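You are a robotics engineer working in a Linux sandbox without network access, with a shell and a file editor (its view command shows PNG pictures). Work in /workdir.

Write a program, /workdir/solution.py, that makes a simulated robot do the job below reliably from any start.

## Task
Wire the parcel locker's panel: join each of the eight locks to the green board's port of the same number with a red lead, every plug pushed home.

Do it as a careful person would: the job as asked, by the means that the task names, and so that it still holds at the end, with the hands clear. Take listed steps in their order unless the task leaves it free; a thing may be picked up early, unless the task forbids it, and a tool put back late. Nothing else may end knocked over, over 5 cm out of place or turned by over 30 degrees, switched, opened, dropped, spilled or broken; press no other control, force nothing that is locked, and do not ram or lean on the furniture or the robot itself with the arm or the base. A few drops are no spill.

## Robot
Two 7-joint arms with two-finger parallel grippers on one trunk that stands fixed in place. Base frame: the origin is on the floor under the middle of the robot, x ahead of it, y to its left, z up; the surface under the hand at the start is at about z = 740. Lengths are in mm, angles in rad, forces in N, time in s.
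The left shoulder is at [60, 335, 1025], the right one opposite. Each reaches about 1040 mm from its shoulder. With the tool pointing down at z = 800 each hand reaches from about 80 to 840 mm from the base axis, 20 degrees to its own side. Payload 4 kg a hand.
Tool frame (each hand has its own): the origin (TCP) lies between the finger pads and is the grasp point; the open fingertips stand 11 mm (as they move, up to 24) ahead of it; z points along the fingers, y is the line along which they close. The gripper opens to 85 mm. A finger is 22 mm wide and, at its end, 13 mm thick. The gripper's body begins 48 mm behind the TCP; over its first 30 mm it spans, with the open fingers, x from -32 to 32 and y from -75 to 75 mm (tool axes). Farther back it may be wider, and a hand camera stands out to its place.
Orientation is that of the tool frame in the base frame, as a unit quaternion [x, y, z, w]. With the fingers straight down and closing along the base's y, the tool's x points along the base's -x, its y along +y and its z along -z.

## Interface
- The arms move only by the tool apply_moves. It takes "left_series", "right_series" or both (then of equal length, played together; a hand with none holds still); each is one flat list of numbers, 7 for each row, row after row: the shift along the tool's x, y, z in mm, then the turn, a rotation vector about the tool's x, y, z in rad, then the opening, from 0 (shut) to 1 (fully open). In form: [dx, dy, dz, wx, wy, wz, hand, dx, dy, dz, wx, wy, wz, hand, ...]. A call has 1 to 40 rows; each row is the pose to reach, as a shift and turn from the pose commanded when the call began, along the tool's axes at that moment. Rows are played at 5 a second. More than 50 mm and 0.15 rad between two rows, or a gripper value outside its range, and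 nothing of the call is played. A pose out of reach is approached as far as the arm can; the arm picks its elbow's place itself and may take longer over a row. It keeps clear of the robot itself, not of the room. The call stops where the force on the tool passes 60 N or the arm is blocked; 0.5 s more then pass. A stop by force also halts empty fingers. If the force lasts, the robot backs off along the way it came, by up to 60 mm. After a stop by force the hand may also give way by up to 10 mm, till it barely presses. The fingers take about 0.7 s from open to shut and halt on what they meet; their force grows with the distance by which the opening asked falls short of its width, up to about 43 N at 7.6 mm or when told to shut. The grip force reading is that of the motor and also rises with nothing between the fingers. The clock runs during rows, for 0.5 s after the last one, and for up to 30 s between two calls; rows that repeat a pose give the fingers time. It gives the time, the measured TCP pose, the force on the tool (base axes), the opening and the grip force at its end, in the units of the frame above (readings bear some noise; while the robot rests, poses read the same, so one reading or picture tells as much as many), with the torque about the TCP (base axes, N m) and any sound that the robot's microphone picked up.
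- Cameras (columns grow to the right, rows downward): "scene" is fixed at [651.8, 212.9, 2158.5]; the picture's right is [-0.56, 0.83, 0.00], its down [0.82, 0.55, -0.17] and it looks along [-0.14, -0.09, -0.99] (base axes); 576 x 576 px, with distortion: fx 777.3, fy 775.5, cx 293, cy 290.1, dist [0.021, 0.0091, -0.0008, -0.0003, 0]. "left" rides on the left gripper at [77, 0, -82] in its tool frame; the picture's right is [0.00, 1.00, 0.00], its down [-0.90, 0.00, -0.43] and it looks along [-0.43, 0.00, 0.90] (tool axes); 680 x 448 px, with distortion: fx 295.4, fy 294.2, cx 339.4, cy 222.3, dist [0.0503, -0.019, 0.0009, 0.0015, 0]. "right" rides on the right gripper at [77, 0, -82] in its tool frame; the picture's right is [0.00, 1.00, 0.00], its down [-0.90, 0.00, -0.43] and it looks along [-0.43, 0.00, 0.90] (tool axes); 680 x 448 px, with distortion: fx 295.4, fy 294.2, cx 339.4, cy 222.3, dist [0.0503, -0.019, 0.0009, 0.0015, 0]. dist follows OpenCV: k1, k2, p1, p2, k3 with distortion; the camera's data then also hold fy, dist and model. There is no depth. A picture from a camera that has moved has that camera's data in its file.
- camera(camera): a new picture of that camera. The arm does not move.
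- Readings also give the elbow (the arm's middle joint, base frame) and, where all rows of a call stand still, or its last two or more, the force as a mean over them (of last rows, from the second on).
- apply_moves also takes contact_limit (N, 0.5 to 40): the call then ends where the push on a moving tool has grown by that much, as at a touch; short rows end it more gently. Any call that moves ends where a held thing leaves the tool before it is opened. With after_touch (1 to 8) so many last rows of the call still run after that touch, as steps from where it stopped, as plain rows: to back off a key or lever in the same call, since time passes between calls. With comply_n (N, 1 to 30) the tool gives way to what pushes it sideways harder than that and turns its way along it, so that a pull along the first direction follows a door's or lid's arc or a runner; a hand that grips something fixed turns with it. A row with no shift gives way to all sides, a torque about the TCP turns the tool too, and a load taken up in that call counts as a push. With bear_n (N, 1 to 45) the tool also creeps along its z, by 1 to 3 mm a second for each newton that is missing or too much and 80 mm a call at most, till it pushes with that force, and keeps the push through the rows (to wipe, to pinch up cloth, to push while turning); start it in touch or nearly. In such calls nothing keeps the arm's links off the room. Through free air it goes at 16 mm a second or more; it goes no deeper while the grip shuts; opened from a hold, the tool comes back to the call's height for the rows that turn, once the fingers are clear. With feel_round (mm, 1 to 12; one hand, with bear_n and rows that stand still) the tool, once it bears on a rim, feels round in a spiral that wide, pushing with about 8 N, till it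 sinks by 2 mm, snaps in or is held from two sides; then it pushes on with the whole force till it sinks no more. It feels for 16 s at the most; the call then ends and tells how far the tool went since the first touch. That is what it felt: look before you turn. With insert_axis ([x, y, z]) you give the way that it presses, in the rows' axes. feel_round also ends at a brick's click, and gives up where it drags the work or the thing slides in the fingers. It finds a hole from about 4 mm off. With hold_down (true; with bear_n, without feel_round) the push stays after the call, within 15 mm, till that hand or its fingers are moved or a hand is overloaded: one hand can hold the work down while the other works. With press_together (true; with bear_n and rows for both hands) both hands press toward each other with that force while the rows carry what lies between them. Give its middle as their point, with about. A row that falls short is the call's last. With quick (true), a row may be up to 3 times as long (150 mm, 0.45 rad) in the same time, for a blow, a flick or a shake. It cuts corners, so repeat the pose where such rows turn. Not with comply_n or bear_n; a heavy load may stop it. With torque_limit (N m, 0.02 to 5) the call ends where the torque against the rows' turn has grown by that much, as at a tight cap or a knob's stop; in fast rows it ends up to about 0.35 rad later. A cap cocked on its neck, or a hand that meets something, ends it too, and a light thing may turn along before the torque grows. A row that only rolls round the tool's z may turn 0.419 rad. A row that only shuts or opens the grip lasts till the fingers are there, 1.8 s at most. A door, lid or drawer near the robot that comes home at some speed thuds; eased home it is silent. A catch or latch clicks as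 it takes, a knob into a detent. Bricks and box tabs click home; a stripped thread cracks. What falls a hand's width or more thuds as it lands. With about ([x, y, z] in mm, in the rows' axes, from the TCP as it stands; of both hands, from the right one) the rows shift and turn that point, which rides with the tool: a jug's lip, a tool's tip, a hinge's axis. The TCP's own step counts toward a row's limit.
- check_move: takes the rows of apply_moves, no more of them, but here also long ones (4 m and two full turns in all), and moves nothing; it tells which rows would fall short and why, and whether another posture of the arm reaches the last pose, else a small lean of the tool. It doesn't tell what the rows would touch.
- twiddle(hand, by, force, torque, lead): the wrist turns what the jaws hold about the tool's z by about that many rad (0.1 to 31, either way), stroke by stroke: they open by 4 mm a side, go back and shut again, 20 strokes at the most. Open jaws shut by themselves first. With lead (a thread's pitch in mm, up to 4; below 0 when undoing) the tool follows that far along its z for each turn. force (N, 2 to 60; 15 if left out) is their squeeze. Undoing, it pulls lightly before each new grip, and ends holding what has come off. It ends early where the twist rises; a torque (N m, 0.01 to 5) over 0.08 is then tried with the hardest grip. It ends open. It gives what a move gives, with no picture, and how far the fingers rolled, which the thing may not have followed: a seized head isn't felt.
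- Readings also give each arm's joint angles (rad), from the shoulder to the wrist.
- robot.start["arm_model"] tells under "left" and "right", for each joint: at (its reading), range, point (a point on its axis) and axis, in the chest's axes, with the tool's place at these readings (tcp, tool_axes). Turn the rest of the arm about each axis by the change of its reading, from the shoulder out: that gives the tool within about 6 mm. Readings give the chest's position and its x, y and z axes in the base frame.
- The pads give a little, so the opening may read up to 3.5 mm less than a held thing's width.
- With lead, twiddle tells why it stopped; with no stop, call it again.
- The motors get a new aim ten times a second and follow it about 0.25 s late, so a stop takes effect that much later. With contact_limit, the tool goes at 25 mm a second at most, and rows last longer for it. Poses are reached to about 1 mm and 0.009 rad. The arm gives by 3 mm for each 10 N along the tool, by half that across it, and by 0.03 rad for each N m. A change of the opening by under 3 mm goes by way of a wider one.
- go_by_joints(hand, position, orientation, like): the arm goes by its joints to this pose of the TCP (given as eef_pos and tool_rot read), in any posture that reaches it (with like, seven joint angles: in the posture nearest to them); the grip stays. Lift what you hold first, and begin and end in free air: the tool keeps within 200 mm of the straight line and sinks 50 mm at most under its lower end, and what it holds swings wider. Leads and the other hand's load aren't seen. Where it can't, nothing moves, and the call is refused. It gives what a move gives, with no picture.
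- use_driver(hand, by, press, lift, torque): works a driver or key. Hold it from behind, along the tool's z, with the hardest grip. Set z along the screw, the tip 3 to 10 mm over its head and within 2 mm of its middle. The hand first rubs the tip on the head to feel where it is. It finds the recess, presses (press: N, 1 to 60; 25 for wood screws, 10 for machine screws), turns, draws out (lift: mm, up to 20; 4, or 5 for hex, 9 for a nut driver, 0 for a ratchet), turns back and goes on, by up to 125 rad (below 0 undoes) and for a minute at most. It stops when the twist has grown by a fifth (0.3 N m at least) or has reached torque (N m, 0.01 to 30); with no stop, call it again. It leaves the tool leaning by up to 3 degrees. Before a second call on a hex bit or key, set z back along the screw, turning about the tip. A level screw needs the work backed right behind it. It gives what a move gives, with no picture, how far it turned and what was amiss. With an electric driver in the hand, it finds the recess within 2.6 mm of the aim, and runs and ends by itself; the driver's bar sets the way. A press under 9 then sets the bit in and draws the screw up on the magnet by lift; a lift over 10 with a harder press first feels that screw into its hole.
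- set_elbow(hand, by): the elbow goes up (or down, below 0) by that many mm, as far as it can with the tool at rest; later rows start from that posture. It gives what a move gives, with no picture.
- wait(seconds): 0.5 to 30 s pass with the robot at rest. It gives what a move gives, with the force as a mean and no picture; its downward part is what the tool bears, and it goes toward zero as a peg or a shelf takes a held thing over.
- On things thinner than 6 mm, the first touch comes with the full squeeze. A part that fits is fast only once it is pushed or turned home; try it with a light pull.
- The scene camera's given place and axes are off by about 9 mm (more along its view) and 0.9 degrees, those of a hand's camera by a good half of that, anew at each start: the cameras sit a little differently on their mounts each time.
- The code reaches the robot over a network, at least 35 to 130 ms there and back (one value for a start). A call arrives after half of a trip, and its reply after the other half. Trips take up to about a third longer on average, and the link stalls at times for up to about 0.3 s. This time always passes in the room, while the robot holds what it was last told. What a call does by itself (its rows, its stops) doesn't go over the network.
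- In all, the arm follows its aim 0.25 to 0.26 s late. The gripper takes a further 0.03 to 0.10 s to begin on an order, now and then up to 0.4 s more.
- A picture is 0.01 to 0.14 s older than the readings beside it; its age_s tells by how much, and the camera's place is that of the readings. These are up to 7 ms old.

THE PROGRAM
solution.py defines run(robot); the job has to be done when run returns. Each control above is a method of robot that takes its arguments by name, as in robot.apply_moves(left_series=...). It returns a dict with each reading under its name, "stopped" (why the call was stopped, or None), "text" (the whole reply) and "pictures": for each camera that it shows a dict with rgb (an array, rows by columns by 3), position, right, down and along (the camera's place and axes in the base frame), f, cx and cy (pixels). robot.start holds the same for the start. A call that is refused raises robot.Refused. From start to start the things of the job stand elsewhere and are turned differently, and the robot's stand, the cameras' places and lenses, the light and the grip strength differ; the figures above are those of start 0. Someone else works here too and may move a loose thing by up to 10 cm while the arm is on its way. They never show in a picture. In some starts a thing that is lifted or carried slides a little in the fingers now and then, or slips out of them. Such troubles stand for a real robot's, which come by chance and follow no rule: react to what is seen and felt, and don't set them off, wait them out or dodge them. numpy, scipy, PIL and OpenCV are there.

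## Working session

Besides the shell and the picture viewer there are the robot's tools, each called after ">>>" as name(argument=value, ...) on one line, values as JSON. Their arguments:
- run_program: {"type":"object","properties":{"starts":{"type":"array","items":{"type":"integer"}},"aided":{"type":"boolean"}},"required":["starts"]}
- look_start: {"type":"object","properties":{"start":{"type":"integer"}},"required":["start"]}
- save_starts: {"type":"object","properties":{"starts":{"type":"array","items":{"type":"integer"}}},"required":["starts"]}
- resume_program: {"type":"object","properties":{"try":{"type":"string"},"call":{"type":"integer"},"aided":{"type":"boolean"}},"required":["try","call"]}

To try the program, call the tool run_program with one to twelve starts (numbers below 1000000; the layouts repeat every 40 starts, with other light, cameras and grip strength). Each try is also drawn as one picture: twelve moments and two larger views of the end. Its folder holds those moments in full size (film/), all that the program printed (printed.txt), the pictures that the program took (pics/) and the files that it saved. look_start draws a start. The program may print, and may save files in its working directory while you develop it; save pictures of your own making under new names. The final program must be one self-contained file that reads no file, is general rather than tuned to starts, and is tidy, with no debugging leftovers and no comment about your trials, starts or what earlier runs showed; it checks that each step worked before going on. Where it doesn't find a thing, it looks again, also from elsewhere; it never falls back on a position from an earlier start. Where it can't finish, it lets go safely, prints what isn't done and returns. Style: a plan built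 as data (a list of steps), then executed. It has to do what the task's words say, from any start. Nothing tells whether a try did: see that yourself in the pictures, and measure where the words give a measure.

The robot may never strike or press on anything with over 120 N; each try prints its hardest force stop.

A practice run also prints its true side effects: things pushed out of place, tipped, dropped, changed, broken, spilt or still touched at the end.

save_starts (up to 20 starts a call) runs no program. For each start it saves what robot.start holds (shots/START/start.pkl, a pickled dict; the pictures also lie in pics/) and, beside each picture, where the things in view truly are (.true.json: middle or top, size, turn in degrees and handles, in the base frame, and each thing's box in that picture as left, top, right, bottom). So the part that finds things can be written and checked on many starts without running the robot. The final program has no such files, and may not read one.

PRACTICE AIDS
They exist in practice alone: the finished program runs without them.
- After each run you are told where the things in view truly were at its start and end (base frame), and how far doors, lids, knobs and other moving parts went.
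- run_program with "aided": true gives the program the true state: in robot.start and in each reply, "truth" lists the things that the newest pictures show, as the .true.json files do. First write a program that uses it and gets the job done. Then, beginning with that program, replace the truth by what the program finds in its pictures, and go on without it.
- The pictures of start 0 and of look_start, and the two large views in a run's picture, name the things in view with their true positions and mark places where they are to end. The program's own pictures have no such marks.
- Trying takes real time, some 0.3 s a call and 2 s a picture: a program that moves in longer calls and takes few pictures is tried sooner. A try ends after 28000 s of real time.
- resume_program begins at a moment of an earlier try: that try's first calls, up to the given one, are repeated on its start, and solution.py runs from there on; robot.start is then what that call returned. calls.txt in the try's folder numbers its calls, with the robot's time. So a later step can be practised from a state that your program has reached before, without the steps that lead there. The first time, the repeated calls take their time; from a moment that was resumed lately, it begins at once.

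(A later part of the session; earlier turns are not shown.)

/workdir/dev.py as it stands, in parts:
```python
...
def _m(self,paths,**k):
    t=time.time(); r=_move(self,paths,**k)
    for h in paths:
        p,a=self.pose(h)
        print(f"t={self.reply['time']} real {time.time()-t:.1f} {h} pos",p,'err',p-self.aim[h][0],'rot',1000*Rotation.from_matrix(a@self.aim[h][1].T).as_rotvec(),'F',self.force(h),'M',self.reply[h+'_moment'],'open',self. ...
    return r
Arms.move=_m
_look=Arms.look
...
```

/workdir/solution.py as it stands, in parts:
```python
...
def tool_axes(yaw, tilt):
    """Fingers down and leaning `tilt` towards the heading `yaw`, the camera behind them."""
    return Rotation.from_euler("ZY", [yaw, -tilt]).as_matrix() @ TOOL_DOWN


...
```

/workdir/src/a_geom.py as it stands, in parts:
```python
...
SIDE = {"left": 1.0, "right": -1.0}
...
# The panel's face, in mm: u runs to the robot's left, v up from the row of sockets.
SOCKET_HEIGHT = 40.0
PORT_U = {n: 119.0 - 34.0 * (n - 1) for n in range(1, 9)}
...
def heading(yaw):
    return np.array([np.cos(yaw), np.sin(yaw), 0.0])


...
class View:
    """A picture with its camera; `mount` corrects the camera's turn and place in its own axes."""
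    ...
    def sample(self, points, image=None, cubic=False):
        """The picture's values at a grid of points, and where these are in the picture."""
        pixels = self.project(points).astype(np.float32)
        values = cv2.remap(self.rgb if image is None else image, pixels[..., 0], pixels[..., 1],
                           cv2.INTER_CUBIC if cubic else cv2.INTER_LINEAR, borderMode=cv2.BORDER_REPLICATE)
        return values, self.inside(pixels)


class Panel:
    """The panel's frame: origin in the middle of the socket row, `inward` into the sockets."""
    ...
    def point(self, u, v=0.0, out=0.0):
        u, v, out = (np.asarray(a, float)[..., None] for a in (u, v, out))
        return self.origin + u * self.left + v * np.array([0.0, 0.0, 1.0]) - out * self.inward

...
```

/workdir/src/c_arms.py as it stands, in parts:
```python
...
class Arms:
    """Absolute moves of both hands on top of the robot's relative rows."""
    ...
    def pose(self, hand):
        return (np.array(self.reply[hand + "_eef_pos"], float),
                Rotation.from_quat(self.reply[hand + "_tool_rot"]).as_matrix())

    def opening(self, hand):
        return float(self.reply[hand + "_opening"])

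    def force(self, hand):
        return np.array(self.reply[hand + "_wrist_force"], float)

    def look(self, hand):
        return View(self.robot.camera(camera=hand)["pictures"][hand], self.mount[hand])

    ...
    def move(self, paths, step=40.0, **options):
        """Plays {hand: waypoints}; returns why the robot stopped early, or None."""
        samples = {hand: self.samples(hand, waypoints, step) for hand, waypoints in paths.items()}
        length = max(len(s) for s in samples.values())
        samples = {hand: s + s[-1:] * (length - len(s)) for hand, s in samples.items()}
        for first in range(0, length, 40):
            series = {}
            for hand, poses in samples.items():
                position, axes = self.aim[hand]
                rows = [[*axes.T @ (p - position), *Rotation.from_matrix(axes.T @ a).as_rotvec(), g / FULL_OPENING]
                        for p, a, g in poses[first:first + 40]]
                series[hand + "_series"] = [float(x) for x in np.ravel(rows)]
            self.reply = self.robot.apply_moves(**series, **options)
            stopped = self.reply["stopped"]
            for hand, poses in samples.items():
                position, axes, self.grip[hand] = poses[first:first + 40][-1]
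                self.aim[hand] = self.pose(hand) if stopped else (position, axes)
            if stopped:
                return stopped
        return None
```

>>> run_program(starts=[0,1])

```text
start 0: the program ran to its end; ended at 63 s after 31 calls; force stops 0; side effects: none; picture: runs/004_start0/film.png
truly, at the start (base frame, mm): lock lead middle [304.0, 359.0, 743.0]; barrel plug middle [418.0, 386.0, 746.0], turned -88.0 degrees; barrel plug middle [420.0, 339.0, 746.0], turned -88.0 degrees; lock lead middle [416.0, 275.0, 743.0]; barrel plug middle [518.0, 335.0, 746.0], turned -71.0 degrees; barrel plug middle [533.0, 290.0, 746.0], turned -71.0 degrees; lock lead middle [329.0, 166.0, 744.0]; barrel plug middle [441.0, 204.0, 746.0], turned -82.0 degrees; barrel plug middle [445.0, 156.0, 747.0], turned -85.0 degrees; lock lead middle [386.0, 121.0, 743.0]; barrel plug middle [502.0, 105.0, 746.0], turned -109.0 degrees; barrel plug middle [487.0, 61.0, 746.0], turned -109.0 degrees; lock lead middle [390.0, 31.0, 743.0]; barrel plug middle [501.0, -6.0, 746.0], turned -120.0 degrees; barrel plug middle [478.0, -46.0, 746.0], turned -120.0 degrees; lock lead middle [343.0, -133.0, 744.0]
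truly, at the end (base frame, mm): lock lead middle [304.0, 359.0, 743.0]; barrel plug middle [418.0, 386.0, 746.0], turned -88.0 degrees; barrel plug middle [420.0, 339.0, 746.0], turned -88.0 degrees; lock lead middle [416.0, 275.0, 743.0]; barrel plug middle [518.0, 335.0, 746.0], turned -71.0 degrees; barrel plug middle [533.0, 290.0, 746.0], turned -71.0 degrees; lock lead middle [329.0, 166.0, 744.0]; barrel plug middle [441.0, 204.0, 746.0], turned -82.0 degrees; barrel plug middle [445.0, 156.0, 747.0], turned -85.0 degrees; lock lead middle [386.0, 121.0, 743.0]; barrel plug middle [502.0, 105.0, 746.0], turned -109.0 degrees; barrel plug middle [487.0, 61.0, 746.0], turned -109.0 degrees; lock lead middle [390.0, 31.0, 743.0]; barrel plug middle [501.0, -6.0, 746.0], turned -120.0 degrees; barrel plug middle [478.0, -46.0, 746.0], turned -120.0 degrees; lock lead middle [343.0, -133.0, 744.0]
1 0.0   
t=47.3 real 1.9 right pos [ 463.1 -348.6  806.2] err [ 63.1 -18.6  31.2] rot [-44.6  150.21 345.63] F [ 0.  -0.1 -0.1] M [0.0, -0.03, 0.0] open 13.0 0.1   
t=53.0 real 5.0 right pos [ 459.6 -349.6  781.7] err [ 59.6 -19.6  31.7] rot [-44.6  150.21 345.63] F [-0.3  0.2  1.1] M [0.0, -0.02, 0.01] open 13.0 0.1   
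time: 53.0
left_eef_pos: [428.7, 294.7, 1021.9]
left_tool_rot: [-0.152, 0.986, -0.02, -0.061]
left_wrist_force: [-0.5, -0.6, 0.2]
left_moment: [0.04, 0.0, 0.02]
left_opening: 85.4
left_grasp_force: 0.2
left_joint angles: [0.799, 0.37, 1.056, 1.67, 2.791, -1.426, 0.017]
left_elbow: [178.1, 222.4, 1416.2]
right_eef_pos: [459.6, -349.6, 781.7]
right_tool_rot: [-0.173, 0.98, 0.008, 0.097]
right_wrist_force: [-0.3, 0.2, 1.1]
right_moment: [0.0, -0.02, 0.01]
right_opening: 13.0
right_grasp_force: 0.1
right_joint angles: [-0.67, 0.757, -0.812, 2.171, 1.215, 0.492, 2.435]
right_elbow: [278.7, -513.5, 1333.9]
right joints allow a turn about the tool's z of: [6.283, -0.698]
chest position: [0.1, -0.0, 1024.9]
chest axes: [[1.0, 0.0, 0.0], [0.0, 1.0, 0.0], [0.0, 0.0, 1.0]]
t=54.2 real 1.6 right pos [ 459.7 -349.7  781.8] err [ 59.7 -19.7  31.8] rot [-44.6  150.21 345.63] F [-0.5  0.  -0.4] M [-0.03, 0.03, 0.04] open 13.0 0.1   
t=55.9 real 1.5 right pos [ 462.4 -349.2  807.6] err [ 62.4 -19.2  32.6] rot [-50.71 152.34 344.74] F [0.  0.2 1. ] M [0.02, 0.01, -0.01] open 13.0 0.3   
t=61.5 real 5.2 right pos [ 459.3 -349.6  781.6] err [ 59.3 -19.6  31.6] rot [-50.71 152.34 344.74] F [ 0.2  0.8 -0.1] M [-0.01, 0.03, 0.01] open 13.0 0.1   
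time: 61.5
left_eef_pos: [428.7, 294.8, 1021.9]
left_tool_rot: [-0.152, 0.986, -0.02, -0.061]
left_wrist_force: [-0.2, -0.3, 0.9]
left_moment: [-0.01, 0.01, 0.0]
left_opening: 85.4
left_grasp_force: 0.1
left_joint angles: [0.799, 0.368, 1.056, 1.67, 2.791, -1.426, 0.017]
left_elbow: [178.1, 222.4, 1416.2]
right_eef_pos: [459.3, -349.6, 781.6]
right_tool_rot: [-0.172, 0.968, 0.02, 0.181]
right_wrist_force: [0.2, 0.8, -0.1]
right_moment: [-0.01, 0.03, 0.01]
right_opening: 13.0
right_grasp_force: 0.1
right_joint angles: [-0.735, 0.75, -0.784, 2.327, 1.922, 0.356, 1.803]
right_elbow: [265.6, -522.9, 1338.4]
right joints allow a turn about the tool's z of: [5.061, -2.443]
chest position: [0.1, -0.0, 1024.9]
chest axes: [[1.0, 0.0, 0.0], [0.0, 1.0, 0.0], [0.0, 0.0, 1.0]]
t=62.8 real 1.9 right pos [ 459.4 -349.5  781.6] err [ 59.4 -19.5  31.6] rot [-50.71 152.34 344.74] F [-0.6 -0.5 -0.3] M [0.03, -0.02, 0.01] open 13.0 0.0

start 1: the program ran to its end; ended at 50 s after 31 calls; force stops 0; side effects: none; picture: runs/004_start1/film.png
truly, at the start (base frame, mm): lock lead middle [559.0, 354.0, 743.0]; barrel plug middle [677.0, 353.0, 746.0], turned -102.0 degrees; barrel plug middle [667.0, 307.0, 746.0], turned -102.0 degrees; lock lead middle [465.0, 188.0, 743.0]; barrel plug middle [563.0, 254.0, 746.0], turned -68.0 degrees; barrel plug middle [581.0, 210.0, 746.0], turned -68.0 degrees; lock lead middle [427.0, 49.0, 743.0]; barrel plug middle [540.0, 82.0, 746.0], turned -85.0 degrees; barrel plug middle [544.0, 36.0, 746.0], turned -85.0 degrees; lock lead middle [506.0, 107.0, 744.0]; barrel plug middle [621.0, 128.0, 746.0], turned -94.0 degrees; barrel plug middle [618.0, 81.0, 746.0], turned -94.0 degrees; lock lead middle [560.0,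 -8.0, 743.0]; barrel plug middle [678.0, -17.0, 746.0], turned -109.0 degrees; barrel plug middle [663.0, -61.0, 746.0], turned -109.0 degrees; lock lead middle [569.0, -179.0, 743.0]
truly, at the end (base frame, mm): lock lead middle [559.0, 354.0, 743.0]; barrel plug middle [677.0, 353.0, 746.0], turned -102.0 degrees; barrel plug middle [667.0, 307.0, 746.0], turned -102.0 degrees; lock lead middle [465.0, 188.0, 743.0]; barrel plug middle [563.0, 254.0, 746.0], turned -68.0 degrees; barrel plug middle [581.0, 210.0, 746.0], turned -68.0 degrees; lock lead middle [427.0, 49.0, 743.0]; barrel plug middle [540.0, 82.0, 746.0], turned -85.0 degrees; barrel plug middle [544.0, 36.0, 746.0], turned -85.0 degrees; lock lead middle [506.0, 107.0, 744.0]; barrel plug middle [621.0, 128.0, 746.0], turned -94.0 degrees; barrel plug middle [618.0, 81.0, 746.0], turned -94.0 degrees; lock lead middle [560.0, -8.0, 743.0]; barrel plug middle [678.0, -17.0, 746.0], turned -109.0 degrees; barrel plug middle [663.0, -61.0, 746.0], turned -109.0 degrees; lock lead middle [569.0, -179.0, 743.0]
_elbow: [110.1, 291.2, 1440.2]
right_eef_pos: [400.0, -329.8, 766.7]
right_tool_rot: [0.002, 0.985, 0.002, 0.174]
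right_wrist_force: [-0.1, -0.3, 0.3]
right_moment: [0.0, -0.01, 0.0]
right_opening: 12.9
right_grasp_force: 0.0
right_joint angles: [-0.784, 1.121, -1.264, 2.525, 1.93, 1.096, 1.283]
right_elbow: [319.6, -605.5, 1214.1]
right joints allow a turn about the tool's z of: [4.538, -1.92]
chest position: [-0.2, -0.1, 1024.8]
chest axes: [[1.0, 0.0, 0.0], [0.0, 1.0, 0.0], [0.0, 0.0, 1.0]]
stopped in row 11 (right hand): the force on the tool changed by as much as was asked; the commanded pose now lies on the row's line, as far along as the tool got
t=46.4 real 1.9 right pos [ 399.9 -329.8  766.7] err [-0.1  0.   0. ] rot [0. 0. 0.] F [-1.   0.4 -0.1] M [-0.04, 0.0, 0.02] open 12.9 0.1   
t=47.6 real 1.5 right pos [ 400.7 -329.4  766.7] err [ 0.7  0.6 -8.3] rot [  2.97 167.65  -3.35] F [-0.1  0.9  1. ] M [0.01, -0.01, 0.0] open 12.9 0.0   
t=48.7 real 1.6 right pos [ 400.9 -329.8  766.5] err [0. 0. 0.] rot [0. 0. 0.] F [0.1 0.4 1.4] M [-0.04, -0.03, 0.02] open 12.9 0.1 STOP stopped in row 2 (right hand): the force on the tool changed by as much as was asked; the commanded pose now lies on the row's line, as far along as the tool got {'stopped in row 2 (right hand)': "the force on the tool changed by as much as was asked; the commanded pose now lies on the row's line, as far along as the tool got"}
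time: 48.7
left_eef_pos: [396.7, 299.7, 1000.0]
left_tool_rot: [-0.002, 1.0, 0.003, 0.001]
left_wrist_force: [-0.4, -0.3, 0.4]
left_moment: [-0.01, 0.01, 0.05]
left_opening: 85.2
left_grasp_force: 0.1
left_joint angles: [0.726, 0.136, 0.724, 1.899, 3.047, -1.14, 0.03]
left_elbow: [110.1, 291.2, 1440.2]
right_eef_pos: [400.9, -329.8, 766.5]
right_tool_rot: [0.002, 0.984, 0.0, 0.177]
right_wrist_force: [0.1, 0.4, 1.4]
right_moment: [-0.04, -0.03, 0.02]
right_opening: 12.9
right_grasp_force: 0.1
right_joint angles: [-0.81, 1.323, -1.454, 2.529, 1.883, 1.363, 1.353]
right_elbow: [331.8, -633.6, 1135.1]
right joints allow a turn about the tool's z of: [4.538, -1.745]
chest position: [-0.2, -0.1, 1024.8]
chest axes: [[1.0, 0.0, 0.0], [0.0, 1.0, 0.0], [0.0, 0.0, 1.0]]
stopped in row 2 (right hand): the force on the tool changed by as much as was asked; the commanded pose now lies on the row's line, as far along as the tool got
t=50.0 real 1.3 right pos [ 401.  -329.8  766.5] err [0.1 0.  0. ] rot [0. 0. 0.] F [-0.2 -0.8  0.8] M [-0.05, 0.02, -0.01] open 12.9 0.1
```

```bash
cd /workdir; ls runs; cat runs/004*/printed.txt | cut -c1-260
```

```text
003_start0
004_start0
004_start1
/workdir/runs/004_start0 True
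[587.    30.   780.     0.01] 0.7439129707114085
t=8.1 real 7.4 left pos [490.9 230.4 903.9] err [1.94 0.41 0.43] rot [1.95 3.11 0.43] F [ 1.2 -0.9  0.6] M [0.02, -0.03, 0.0] open 85.4 0.1   
t=8.1 real 7.4 right pos [ 494.1 -168.9  903. ] err [ 1.64  1.09 -0.47] rot [-2.82  3.11  3.47] F [0.9 0.8 0.5] M [0.0, 0.02, -0.02] open 85.1 0.1   
picture 0 left
left [572.    29.87 780.    -0.01] 0.9013011210764226 9
picture 1 right
right [584.    29.97 780.     0.01] 0.9292303143469518 9
t=11.2 real 2.5 left pos [511.8 279.6 857.9] err [-0.04  0.41  0.12] rot [-1.76 -6.95 -0.34] F [ 0.  -0.3  0.1] M [-0.05, -0.01, 0.02] open 85.4 0.0   
t=11.2 real 2.5 right pos [ 516.9 -190.5  857.7] err [ 0.96  0.29 -0.08] rot [3.51 1.34 2.33] F [-0.1  0.1  0. ] M [-0.02, 0.06, 0.01] open 85.1 0.1   
picture 2 left
left [571.97  26.87 780.    -0.01] 0.7912257632913069 4
picture 3 right
right [581.    29.95 780.     0.01] 0.8409680248910388 4
t=14.2 real 2.9 left pos [494.6 269.1 844.7] err [15.28  9.11 12.49] rot [-44.51 129.45 303.2 ] F [-0.2 -0.1  0. ] M [0.0, 0.0, 0.03] open 85.4 0.0   
t=14.2 real 2.9 right pos [ 504.3 -194.   847.5] err [20.96  5.99 15.29] rot [-48.08 150.13 353.83] F [ 0.2  0.3 -0.2] M [0.04, -0.01, 0.0] open 85.1 0.1   
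picture 4 left
left [571.97  26.87 780.    -0.01] 0.855665260221513 3
picture 5 right
right [581.    29.95 780.     0.01] 0.870272217561572 7
t=17.9 real 3.6 left pos [533.2 272.2 866.4] err [20.23 21.41  8.62] rot [-35.4  126.58 308.13] F [0.6 1.2 0.3] M [0.0, 0.01, -0.02] open 85.4 0.1   
t=17.9 real 3.6 right pos [ 545.  -199.5  867.4] err [27.92 19.69  9.62] rot [-42.61 150.56 351.9 ] F [-0.1 -0.1  0.8] M [-0.04, 0.05, -0.02] open 85.1 0.0   
picture 6 left
left [569.03  32.84 780.    -0.01] 0.8191207305142394 6
picture 7 right
right [578.08  26.92 780.     0.03] 0.9026428830033815 5
t=21.7 real 3.6 left pos [599.5 223.6 879.1] err [39.26 38.86  4.71] rot [-38.49 124.62 299.8 ] F [ 0.8 -1.   0.3] M [0.04, 0.02, -0.01] open 85.4 0.0   
t=21.7 real 3.6 right pos [ 593.8 -187.7  877.3] err [29.98 37.54  2.91] rot [-43.87 147.55 346.91] F [ 0.4 -1.   0.1] M [0.06, 0.03, 0.0] open 85.1 0.1   
picture 8 left
left [575.    29.9  780.    -0.01] 0.8409756480529528 0
picture 9 right
right [584.03  26.97 780.     0.01] 0.9062609532471524 0
t=25.1 real 3.2 left pos [560.2 347.8 875.1] err [ 1.36 32.56  0.71] rot [-39.77 124.13 306.93] F [-0.5  0.1  0.7] M [-0.01, -0.04, 0.01] open 85.4 0.1   
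t=25.1 real 3.2 right pos [ 568.3 -121.7  875.3] err [ 5.36 33.04  0.91] rot [-48.2  149.48 344.68] F [-1.  -1.   0.2] M [0.02, -0.03, 0.0] open 85.1 0.0   
picture 10 left
left [574.95  23.9  780.    -0.01] 0.4303026598310268 0
picture 11 right
right [583.92  32.97 780.     0.03] 0.42390487614219674 0
panel [580.05  30.09 775.78   0.  ] {'left': array([-0.  ,  0.  , -0.02,  0.44,  1.28,  7.43]), 'right': array([ 0.01, -0.  ,  0.01,  2.16, -3.66,  1.3 ])} 0.06869966860787713
t=29.4 real 3.6 left pos [ 428.7  294.9 1021.9] err [28.7 -5.1 21.9] rot [-40.2  122.6  305.49] F [ 0.   0.5 -0.8] M [0.02, -0.03, 0.03] open 85.4 0.1   
t=29.4 real 3.6 right pos [ 461.3 -349.7  807.7] err [ 61.3 -19.7  32.7] rot [-48.27 148.84 352.  ] F [-0.6  1.1 -0.4] M [0.0, -0.04, 0.0] open 12.5 0.0   
t=30.6 real 1.7 right pos [ 461.2 -349.7  807.8] err [ 61.2 -19.7  32.8] rot [-48.28 146.84 352.01] F [ 0.7 -0.7 -0.4] M [-0.01, 0.0, -0.04] open 12.5 0.0   
t=36.3 real 5.0 right pos [ 458.7 -350.4  781.3] err [ 58.7 -20.4  31.3] rot [-48.27 148.84 352.  ] F [-0.3  1.  -0.6] M [0.01, 0.03, -0.03] open 12.5 0.1   
time: 36.3
left_eef_pos: [428.8, 294.8, 1021.9]
left_tool_rot: [-0.152, 0.986, -0.02, -0.061]
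left_wrist_force: [0.9, 0.5, 0.0]
left_moment: [0.0, 0.02, 0.0]
left_opening: 85.4
left_grasp_force: 0.0
left_joint angles: [0.799, 0.37, 1.058, 1.67, 2.791, -1.426, 0.017]
left_elbow: [178.1, 222.4, 1416.2]
right_eef_pos: [458.7, -350.4, 781.3]
right_tool_rot: [-0.175, 0.982, -0.024, -0.074]
right_wrist_force: [-0.3, 1.0, -0.6]
right_moment: [0.01, 0.03, -0.03]
right_opening: 12.5
right_grasp_force: 0.1
right_joint angles: [-0.548, 0.913, -0.89, 1.845, 0.874, 1.016, 2.712]
right_elbow: [335.8, -510.9, 1284.8]
right joints allow a turn about the tool's z of: [6.283, -0.524]
chest position: [0.1, -0.0, 1024.9]
chest axes: [[1.0, 0.0, 0.0], [0.0, 1.0, 0.0], [0.0, 0.0, 1.0]]
t=37.5 real 2.1 right pos [ 458.9 -350.5  781.6] err [ 58.9 -20.5  31.6] rot [-48.28 146.84 352.01] F [ 0.6  0.3 -0.2] M [0.03, -0.02, 0.03] open 12.5 0.1   
t=38.8 real 1.3 right pos [ 462.3 -348.9  806.5] err [ 62.3 -18.9  31.5] rot [-48.28 146.84 352.01] F [-0.2 -0.1 -0.3] M [0.01, 0.03, 0.03] open 24.1 0.1   
t=44.4 real 5.7 right pos [ 459.  -351.1  780.8] err [ 59.  -21.1  30.8] rot [-48.27 148.84 352.  ] F [ 1.  -0.2  0. ] M [0.0, -0.02, 0.02] open 24.1 0.0   
time: 44.4
left_eef_pos: [428.7, 294.8, 1021.9]
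left_tool_rot: [-0.152, 0.986, -0.02, -0.061]
left_wrist_force: [-0.3, 0.0, 0.3]
left_moment: [0.01, 0.02, 0.01]
left_opening: 85.4
left_grasp_force: 0.1
left_joint angles: [0.799, 0.37, 1.056, 1.67, 2.791, -1.426, 0.017]
left_elbow: [178.1, 222.4, 1416.2]
right_eef_pos: [459.0, -351.1, 780.8]
right_tool_rot: [-0.175, 0.982, -0.024, -0.074]
right_wrist_force: [1.0, -0.2, 0.0]
right_moment: [0.0, -0.02, 0.02]
right_opening: 24.1
right_grasp_force: 0.0
right_joint angles: [-0.548, 0.913, -0.887, 1.845, 0.874, 1.014, 2.714]
right_elbow: [337.9, -509.1, 1286.6]
right joints allow a turn about the tool's z of: [6.283, -0.524]
chest position: [0.1, -0.0, 1024.9]
chest axes: [[1.0, 0.0, 0.0], [0.0, 1.0, 0.0], [0.0, 0.0, 1.0]]
t=45.7 real 2.0 right pos [ 459.2 -351.1  781. ] err [ 59.2 -21.1  31. ] rot [-48.28 146.84 352.01] F [ 0.1 -0.2 -0.4] M [-0.01, 0.0, -0.03] open 24.1 0.0   
t=47.3 real 1.9 right pos [ 463.1 -348.6  806.2] err [ 63.1 -18.6  31.2] rot [-44.6  150.21 345.63] F [ 0.  -0.1 -0.1] M [0.0, -0.03, 0.0] open 13.0 0.1   
t=53.0 real 5.0 right pos [ 459.6 -349.6  781.7] err [ 59.6 -19.6  31.7] rot [-44.6  150.21 345.63] F [-0.3  0.2  1.1] M [0.0, -0.02, 0.01] open 13.0 0.1   
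time: 53.0
left_eef_pos: [428.7, 294.7, 1021.9]
left_tool_rot: [-0.152, 0.986, -0.02, -0.061]
left_wrist_force: [-0.5, -0.6, 0.2]
left_moment: [0.04, 0.0, 0.02]
left_opening: 85.4
left_grasp_force: 0.2
left_joint angles: [0.799, 0.37, 1.056, 1.67, 2.791, -1.426, 0.017]
left_elbow: [178.1, 222.4, 1416.2]
right_eef_pos: [459.6, -349.6, 781.7]
right_tool_rot: [-0.173, 0.98, 0.008, 0.097]
right_wrist_force: [-0.3, 0.2, 1.1]
right_moment: [0.0, -0.02, 0.01]
right_opening: 13.0
right_grasp_force: 0.1
right_joint angles: [-0.67, 0.757, -0.812, 2.171, 1.215, 0.492, 2.435]
right_elbow: [278.7, -513.5, 1333.9]
right joints allow a turn about the tool's z of: [6.283, -0.698]
chest position: [0.1, -0.0, 1024.9]
chest axes: [[1.0, 0.0, 0.0], [0.0, 1.0, 0.0], [0.0, 0.0, 1.0]]
t=54.2 real 1.6 right pos [ 459.7 -349.7  781.8] err [ 59.7 -19.7  31.8] rot [-44.6  150.21 345.63] F [-0.5  0.  -0.4] M [-0.03, 0.03, 0.04] open 13.0 0.1   
t=55.9 real 1.5 right pos [ 462.4 -349.2  807.6] err [ 62.4 -19.2  32.6] rot [-50.71 152.34 344.74] F [0.  0.2 1. ] M [0.02, 0.01, -0.01] open 13.0 0.3   
t=61.5 real 5.2 right pos [ 459.3 -349.6  781.6] err [ 59.3 -19.6  31.6] rot [-50.71 152.34 344.74] F [ 0.2  0.8 -0.1] M [-0.01, 0.03, 0.01] open 13.0 0.1   
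time: 61.5
left_eef_pos: [428.7, 294.8, 1021.9]
left_tool_rot: [-0.152, 0.986, -0.02, -0.061]
left_wrist_force: [-0.2, -0.3, 0.9]
left_moment: [-0.01, 0.01, 0.0]
left_opening: 85.4
left_grasp_force: 0.1
left_joint angles: [0.799, 0.368, 1.056, 1.67, 2.791, -1.426, 0.017]
left_elbow: [178.1, 222.4, 1416.2]
right_eef_pos: [459.3, -349.6, 781.6]
right_tool_rot: [-0.172, 0.968, 0.02, 0.181]
right_wrist_force: [0.2, 0.8, -0.1]
right_moment: [-0.01, 0.03, 0.01]
right_opening: 13.0
right_grasp_force: 0.1
right_joint angles: [-0.735, 0.75, -0.784, 2.327, 1.922, 0.356, 1.803]
right_elbow: [265.6, -522.9, 1338.4]
right joints allow a turn about the tool's z of: [5.061, -2.443]
chest position: [0.1, -0.0, 1024.9]
chest axes: [[1.0, 0.0, 0.0], [0.0, 1.0, 0.0], [0.0, 0.0, 1.0]]
t=62.8 real 1.9 right pos [ 459.4 -349.5  781.6] err [ 59.4 -19.5  31.6] rot [-50.71 152.34 344.74] F [-0.6 -0.5 -0.3] M [0.03, -0.02, 0.01] open 13.0 0.0   
/workdir/runs/004_start1 True
[731.   -18.   780.    -0.01] 0.6315257465079904
t=7.2 real 6.5 left pos [634.6 181.3 904.3] err [-1.86 -0.69  0.83] rot [-0.87  8.98  3.91] F [ 0.4 -0.1  0.6] M [-0.01, -0.01, 0.0] open 85.2 0.0   
t=7.2 real 6.5 right pos [ 633.1 -216.9  902.5] err [ 0.14  1.09 -0.97] rot [-2.39  5.07  1.52] F [ 0.2 -0.7 -0.1] M [0.02, -0.02, -0.04] open 85.0 0.1   
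picture 0 left
left [725.   -17.95 780.    -0.03] 0.7945196189061818 2
picture 1 right
right [731.   -18.   780.    -0.01] 0.9208713853688517 8
t=10.3 real 2.6 left pos [660.3 231.7 857.9] err [-0.78  0.51  0.12] rot [1.72 0.77 1.67] F [-0.2 -0.5  0.4] M [-0.03, 0.01, -0.04] open 85.2 0.0   
t=10.3 real 2.6 right pos [ 657.8 -239.3  858.3] err [ 0.83 -0.51  0.52] rot [ 1.14 -1.38 -0.98] F [-0.1 -0.8 -0.1] M [0.05, 0.0, 0.03] open 85.0 0.2   
picture 2 left
left [734.03 -15.03 780.    -0.01] 0.7582337168427318 0
picture 3 right
right [727.97 -20.97 780.    -0.01] 0.8519302433540563 4
t=13.6 real 2.8 left pos [626.3 212.3 832.6] err [-1.04  0.31  0.39] rot [ 0.   -2.23  0.  ] F [ 0.7 -0.3  0.5] M [0.05, 0.01, 0.01] open 85.2 0.0   
t=13.6 real 2.8 right pos [ 623.9 -248.1  832.1] err [ 0.58 -0.11 -0.11] rot [ 1.85  4.02 -3.55] F [ 0.4 -0.2  0.2] M [0.01, -0.03, 0.02] open 85.0 0.0   
picture 4 left
left [740.03 -21.08 780.     0.01] 0.760886522606661 0
picture 5 right
right [728.   -17.97 780.     0.01] 0.9079865268649058 8
t=16.5 real 2.3 left pos [659.6 203.  858.2] err [-0.34  0.21  0.42] rot [-0.38  5.01 -1.52] F [ 0.   0.  -0.4] M [0.02, -0.01, 0.02] open 85.2 0.0   
t=16.5 real 2.3 right pos [ 656.9 -267.5  857.8] err [ 1.06 -0.31  0.02] rot [0.76 4.65 0.93] F [ 1.1 -0.3 -0.1] M [0.01, 0.0, 0.02] open 85.0 0.0   
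picture 6 left
left [734.03 -21.03 780.     0.01] 0.7160813604748317 0
picture 7 right
right [734.   -18.03 780.    -0.01] 0.8275423784544975 4
t=19.2 real 2.2 left pos [707.4 137.3 872.3] err [ 0.72  0.56 -2.09] rot [-3.61  0.98 -1.35] F [ 0.5 -0.2 -0.3] M [0.0, -0.01, 0.01] open 85.2 0.0   
t=19.2 real 2.2 right pos [ 703.8 -272.   874.3] err [ 0.7   1.24 -0.09] rot [ 0.89  1.62 -3.44] F [-0.5  0.3  0.8] M [0.01, 0.0, 0.01] open 85.0 0.1   
picture 8 left
left [731.   -18.   780.     0.01] 0.6223570233249247 0
picture 9 right
right [734.   -18.03 780.    -0.01] 0.8331528713568984 3
t=22.7 real 3.2 left pos [707.7 267.7 874. ] err [-0.38  0.46 -0.39] rot [-3.33  3.02  3.29] F [ 0.1 -0.2  0.1] M [0.0, 0.01, 0.0] open 85.2 0.1   
t=22.7 real 3.2 right pos [ 703.9 -203.1  873.9] err [-0.08 -0.36 -0.49] rot [-4.58  0.84  0.6 ] F [ 1.5  0.7 -0.7] M [0.0, -0.02, 0.0] open 85.0 0.0   
picture 10 left
left [731.03 -15.   780.    -0.01] 0.7115174123279008 0
picture 11 right
right [731.   -18.   780.    -0.01] 0.7808805222765085 3
panel [730.03 -18.86 775.95  -0.  ] {'left': array([-0.  , -0.  , -0.  ,  3.1 ,  0.94, -9.78]), 'right': array([-0.  , -0.  , -0.01, -1.84, -2.47,  1.33])} 0.10878344053924138
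t=27.3 real 4.2 left pos [ 396.8  299.7 1000. ] err [-3.2 -0.3  0. ] rot [ 6. -2.  4.] F [-0.1 -0.2  0.1] M [0.01, 0.0, 0.01] open 85.2 0.0   
t=27.3 real 4.2 right pos [ 398.4 -329.1  774.2] err [-1.6  0.9 -0.8] rot [-2.  4.  2.] F [-0.9 -0.9  0.5] M [-0.03, -0.02, 0.01] open 13.0 0.2   
t=28.5 real 1.8 right pos [ 398.4 -329.1  774.3] err [-1.6  0.9 -0.7] rot [-2.  2.  2.] F [ 0.3  0.4 -0.1] M [-0.04, 0.01, 0.04] open 13.0 0.0   
t=31.7 real 3.5 right pos [ 400.8 -330.2  764.3] err [0. 0. 0.] rot [0. 0. 0.] F [ 0.6 -0.8  0.4] M [-0.05, -0.01, 0.01] open 13.0 0.1 STOP stopped in row 12 (right hand): the force on the tool changed by as much as was asked; the commanded pose now lies on th
time: 31.7
left_eef_pos: [396.7, 299.6, 1000.0]
left_tool_rot: [-0.002, 1.0, 0.003, 0.001]
left_wrist_force: [0.0, -0.4, -0.6]
left_moment: [-0.01, 0.01, 0.0]
left_opening: 85.2
left_grasp_force: 0.0
left_joint angles: [0.726, 0.136, 0.724, 1.899, 3.047, -1.14, 0.03]
left_elbow: [110.1, 291.2, 1440.2]
right_eef_pos: [400.8, -330.2, 764.3]
right_tool_rot: [-0.001, 1.0, -0.001, -0.001]
right_wrist_force: [0.6, -0.8, 0.4]
right_moment: [-0.05, -0.01, 0.01]
right_opening: 13.0
right_grasp_force: 0.1
right_joint angles: [-0.415, 0.698, -0.574, 2.19, 0.843, 0.489, 2.318]
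right_elbow: [300.2, -445.7, 1347.8]
right joints allow a turn about the tool's z of: [6.283, -1.047]
chest position: [-0.2, -0.1, 1024.8]
chest axes: [[1.0, 0.0, 0.0], [0.0, 1.0, 0.0], [0.0, 0.0, 1.0]]
stopped in row 12 (right hand): the force on the tool changed by as much as was asked; the commanded pose now lies on the row's line, as far along as the tool got
t=32.9 real 1.2 right pos [ 400.8 -330.2  764.3] err [0. 0. 0.] rot [0. 0. 0.] F [-0.4  0.1  0.4] M [0.0, 0.02, 0.0] open 13.0 0.0   
t=34.2 real 2.7 right pos [ 398.9 -328.6  775.1] err [-1.1  1.4  0.1] rot [-2.  2.  2.] F [-0.5 -0.2 -0.4] M [0.0, 0.03, -0.01] open 24.1 0.0   
t=37.5 real 5.7 right pos [ 399.2 -329.7  764.4] err [0. 0. 0.] rot [0. 0. 0.] F [-0.4 -0.5 -0.6] M [0.04, -0.01, 0.0] open 24.1 0.1 STOP stopped in row 14 (right hand): the force on the tool changed by as much as was asked; the commanded pose now lies on the 
time: 37.5
left_eef_pos: [396.7, 299.6, 1000.0]
left_tool_rot: [-0.002, 1.0, 0.003, 0.001]
left_wrist_force: [0.3, -0.6, 0.0]
left_moment: [0.01, 0.02, -0.03]
left_opening: 85.2
left_grasp_force: 0.0
left_joint angles: [0.726, 0.136, 0.724, 1.899, 3.047, -1.14, 0.03]
left_elbow: [110.1, 291.2, 1440.2]
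right_eef_pos: [399.2, -329.7, 764.4]
right_tool_rot: [-0.001, 1.0, -0.001, -0.001]
right_wrist_force: [-0.4, -0.5, -0.6]
right_moment: [0.04, -0.01, 0.0]
right_opening: 24.1
right_grasp_force: 0.1
right_joint angles: [-0.414, 0.696, -0.572, 2.196, 0.846, 0.487, 2.311]
right_elbow: [302.4, -440.8, 1347.0]
right joints allow a turn about the tool's z of: [6.283, -1.047]
chest position: [-0.2, -0.1, 1024.8]
chest axes: [[1.0, 0.0, 0.0], [0.0, 1.0, 0.0], [0.0, 0.0, 1.0]]
stopped in row 14 (right hand): the force on the tool changed by as much as was asked; the commanded pose now lies on the row's line, as far along as the tool got
t=38.8 real 3.1 right pos [ 399.2 -329.7  764.4] err [0. 0. 0.] rot [0. 0. 0.] F [-0.1  0.4  0.5] M [-0.02, -0.01, 0.02] open 24.1 0.2   
t=42.3 real 9.3 right pos [ 399.8 -329.8  773.9] err [-0.2  0.2 -1.1] rot [ 4.63 -0.63 -3.24] F [0.4 0.1 0.8] M [0.0, 0.01, 0.04] open 12.9 0.1   
t=45.2 real 3.0 right pos [ 400.  -329.8  766.7] err [0. 0. 0.] rot [0. 0. 0.] F [-0.1 -0.3  0.3] M [0.0, -0.01, 0.0] open 12.9 0.0 STOP stopped in row 11 (right hand): the force on the tool changed by as much as was asked; the commanded pose now lies on the r
time: 45.2
left_eef_pos: [396.7, 299.6, 1000.0]
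left_tool_rot: [-0.002, 1.0, 0.003, 0.001]
left_wrist_force: [-0.8, -0.3, -0.5]
left_moment: [-0.01, 0.02, -0.03]
left_opening: 85.2
left_grasp_force: 0.0
left_joint angles: [0.726, 0.136, 0.724, 1.899, 3.047, -1.14, 0.03]
left_elbow: [110.1, 291.2, 1440.2]
right_eef_pos: [400.0, -329.8, 766.7]
right_tool_rot: [0.002, 0.985, 0.002, 0.174]
right_wrist_force: [-0.1, -0.3, 0.3]
right_moment: [0.0, -0.01, 0.0]
right_opening: 12.9
right_grasp_force: 0.0
right_joint angles: [-0.784, 1.121, -1.264, 2.525, 1.93, 1.096, 1.283]
right_elbow: [319.6, -605.5, 1214.1]
right joints allow a turn about the tool's z of: [4.538, -1.92]
chest position: [-0.2, -0.1, 1024.8]
chest axes: [[1.0, 0.0, 0.0], [0.0, 1.0, 0.0], [0.0, 0.0, 1.0]]
stopped in row 11 (right hand): the force on the tool changed by as much as was asked; the commanded pose now lies on the row's line, as far along as the tool got
t=46.4 real 1.9 right pos [ 399.9 -329.8  766.7] err [-0.1  0.   0. ] rot [0. 0. 0.] F [-1.   0.4 -0.1] M [-0.04, 0.0, 0.02] open 12.9 0.1   
t=47.6 real 1.5 right pos [ 400.7 -329.4  766.7] err [ 0.7  0.6 -8.3] rot [  2.97 167.65  -3.35] F [-0.1  0.9  1. ] M [0.01, -0.01, 0.0] open 12.9 0.0   
t=48.7 real 1.6 right pos [ 400.9 -329.8  766.5] err [0. 0. 0.] rot [0. 0. 0.] F [0.1 0.4 1.4] M [-0.04, -0.03, 0.02] open 12.9 0.1 STOP stopped in row 2 (right hand): the force on the tool changed by as much as was asked; the commanded pose now lies on the ro
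time: 48.7
left_eef_pos: [396.7, 299.7, 1000.0]
left_tool_rot: [-0.002, 1.0, 0.003, 0.001]
left_wrist_force: [-0.4, -0.3, 0.4]
left_moment: [-0.01, 0.01, 0.05]
left_opening: 85.2
left_grasp_force: 0.1
left_joint angles: [0.726, 0.136, 0.724, 1.899, 3.047, -1.14, 0.03]
left_elbow: [110.1, 291.2, 1440.2]
right_eef_pos: [400.9, -329.8, 766.5]
right_tool_rot: [0.002, 0.984, 0.0, 0.177]
right_wrist_force: [0.1, 0.4, 1.4]
right_moment: [-0.04, -0.03, 0.02]
right_opening: 12.9
right_grasp_force: 0.1
right_joint angles: [-0.81, 1.323, -1.454, 2.529, 1.883, 1.363, 1.353]
right_elbow: [331.8, -633.6, 1135.1]
right joints allow a turn about the tool's z of: [4.538, -1.745]
chest position: [-0.2, -0.1, 1024.8]
chest axes: [[1.0, 0.0, 0.0], [0.0, 1.0, 0.0], [0.0, 0.0, 1.0]]
stopped in row 2 (right hand): the force on the tool changed by as much as was asked; the commanded pose now lies on the row's line, as far along as the tool got
t=50.0 real 1.3 right pos [ 401.  -329.8  766.5] err [0.1 0.  0. ] rot [0. 0. 0.] F [-0.2 -0.8  0.8] M [-0.05, 0.02, -0.01] open 12.9 0.1   
```

```bash
cd /workdir; sed -i 's/SOCKET_HEIGHT = 40.0/SOCKET_HEIGHT = 36.0/' src/a_geom.py; cat > devlib.py <<'E'
import pickle,time,glob,sys,json,os
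for f in sorted(glob.glob('/workdir/src/*.py')): exec(compile(open(f).read(),f,'exec'))
np.set_printoptions(precision=2,suppress=True,linewidth=200)
def save(name,im,gain=1.0,z=1):
    im=np.clip(np.asarray(im,float)*gain,0,255).astype(np.uint8)
    if z!=1: im=cv2.resize(im,None,fx=z,fy=z,interpolation=cv2.INTER_CUBIC)
    cv2.imwrite('/workdir/v/'+name+'.png',im[:,:,::-1] if im.ndim==3 else im)
def grid(ims,n):
    ims=list(ims); ims+= [np.zeros_like(ims[0])]*(-len(ims)%n)
    return np.vstack([np.hstack(ims[i:i+n]) for i in range(0,len(ims),n)])
def load(run):
    d=glob.glob(f'/workdir/runs/{run}*')[0]
    L=pickle.load(open(d+'/log.pkl','rb'))
    return L,d
E
cat > a.py <<'E'
from devlib import *
L=[list(r['pictures'].values())[0] for r in pickle.load(open('runs/003_start0/log.pkl','rb'))]
pv,m=pickle.load(open('runs/004_start0/cal.pkl','rb'))
v=View(L[4],m['right'])
out=[]
for c,yaw in [((478,-46),-30),((501,-6),-30),((487,61),-19)]:
    a,b=np.meshgrid(np.arange(-45,35,0.1),np.arange(-15,15,0.1))
    h=heading(np.radians(yaw));l=heading(np.radians(yaw+90))
    im,_=v.sample(np.array([*c,746.5])+a[...,None]*h-b[...,None]*l,cubic=True)
    for k in range(0,800,50): cv2.line(im,(k,0),(k,12 if k!=450 else 40),(255,255,255),1)
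    cv2.line(im,(0,150),(20,150),(255,255,255),1)
    out.append(im)
L,d=load('004_start1'); pv,m=pickle.load(open(d+'/cal.pkl','rb')); P=Panel(*pv); o2=[]
for i in [2,4,3]:
    v=View(L[i]['picture'],m[L[i]['hand']])
    u,w=np.meshgrid(np.arange(120,280,0.2),np.arange(-30,30,0.2))
    o2.append(v.sample(P.point(u*SIDE[L[i]['hand']],-w),cubic=True)[0])
save('a',np.hstack([np.vstack(out),np.vstack(o2)]),1.6)
E
python3 a.py
```

```text
(no output)
```

View /workdir/v/a.png

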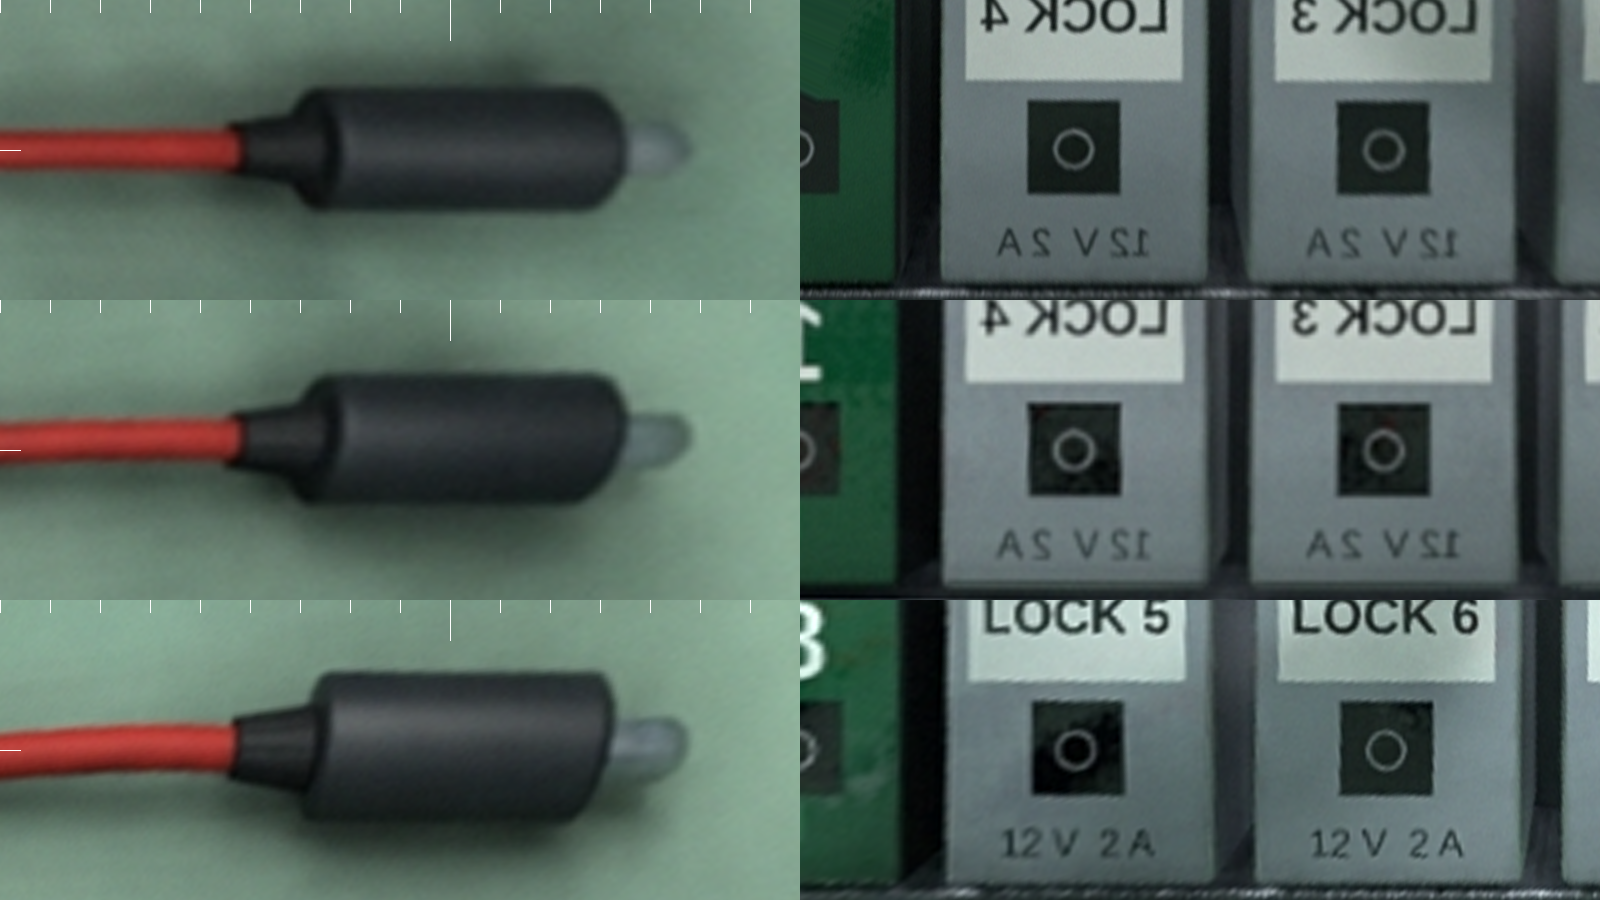

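```bash
cd /workdir; python3 - <<'E'
s=open('src/c_arms.py').read()
s=s.replace("""                self.aim[hand] = self.pose(hand) if stopped else (position, axes)
            if stopped:
""","""                at, turned = self.pose(hand)
                if not stopped and (np.linalg.norm(at - position) > 12
                                    or Rotation.from_matrix(axes.T @ turned).magnitude() > 0.05):
                    stopped = "fell short"
                self.aim[hand] = (position, axes)
            if stopped:
                self.aim.update({hand: self.pose(hand) for hand in samples})
""")
open('src/c_arms.py','w').write(s)
s=open('dev.py').read()
a=s.index("        print(f\"t={self"); b=s.index("    return r\nArms.move")
s=s[:a]+"""        print(f"t={self.reply['time']} {h[0]}",p,'err',(p-self.aim[h][0]).round(1),'rot',(1000*Rotation.from_matrix(a@self.aim[h][1].T).as_rotvec()).round(),'F',self.force(h),'open',self.opening(h),self.reply[h+'_grasp_force'],'q',np.round(self.reply[h+'_joint angles'],1),(r or '')[:70])
    extra=[l for l in self.reply['text'].split('\\n') if not l.startswith(('left_','right_','chest','time','left joints','right joints','stopped in row'))]
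    if extra: print('   >>',extra)
"""+s[b:]
open('dev.py','w').write(s)
E
cat > exp.py <<'E'
def run(robot):
    arms=Arms(robot)
    pv,arms.mount=pickle.load(open('/workdir/runs/004_start0/cal.pkl','rb')); P=Panel(*pv)
    h='right'; tilt=np.radians(5); yaw=np.radians(-30)
    A=tool_axes(yaw,tilt); c=np.array([478,-46,746.]); g=c-5*heading(yaw)
    tcp=g-A[:,2]*20.3
    arms.move({h:[(tcp+[0,0,60],A,24)],'left':[([500,170,900],tool_axes(np.radians(-80),np.radians(10)),85),([545,120,830],tool_axes(np.radians(-85),np.radians(40)),85)]})
    arms.look(h)
    arms.move({h:[(tcp,A,24)]},step=20)
    arms.look(h)
    arms.move({h:[(None,None,0),(None,None,0)]})
    arms.look(h)
    p0,a0=arms.pose(h)
    tip=a0.T@(c+23.5*heading(yaw)-p0); print('tip in tool',tip)
    B=tool_axes(P.yaw,tilt)
    def at(out): return P.point(-51,0,out)-B@np.array([tip[0],0,tip[2]])
    arms.move({h:[(tcp+[0,0,40],None,0),(at(20),B,0),(at(5),B,0)]},step=20)
    arms.look(h); arms.look('left')
    for out in [2,0,-2,-4,-6,-8,-9.5,-11,-12.5,-14]:
        print('out',out)
        r=arms.move({h:[(at(out),B,0),(None,None,0),(None,None,0),(None,None,0)]})
        if r or np.linalg.norm(arms.force(h))>35: break
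    arms.look(h); arms.look('left')
    for out in [-10,-8,-7,-6,-5,-4,-3,-1,2]:
        print('out',out)
        r=arms.move({h:[(at(out),B,0),(None,None,0),(None,None,0),(None,None,0)]})
    arms.look(h)
E
cat src/*.py dev.py exp.py > solution.py
```

```text
(no output)
```

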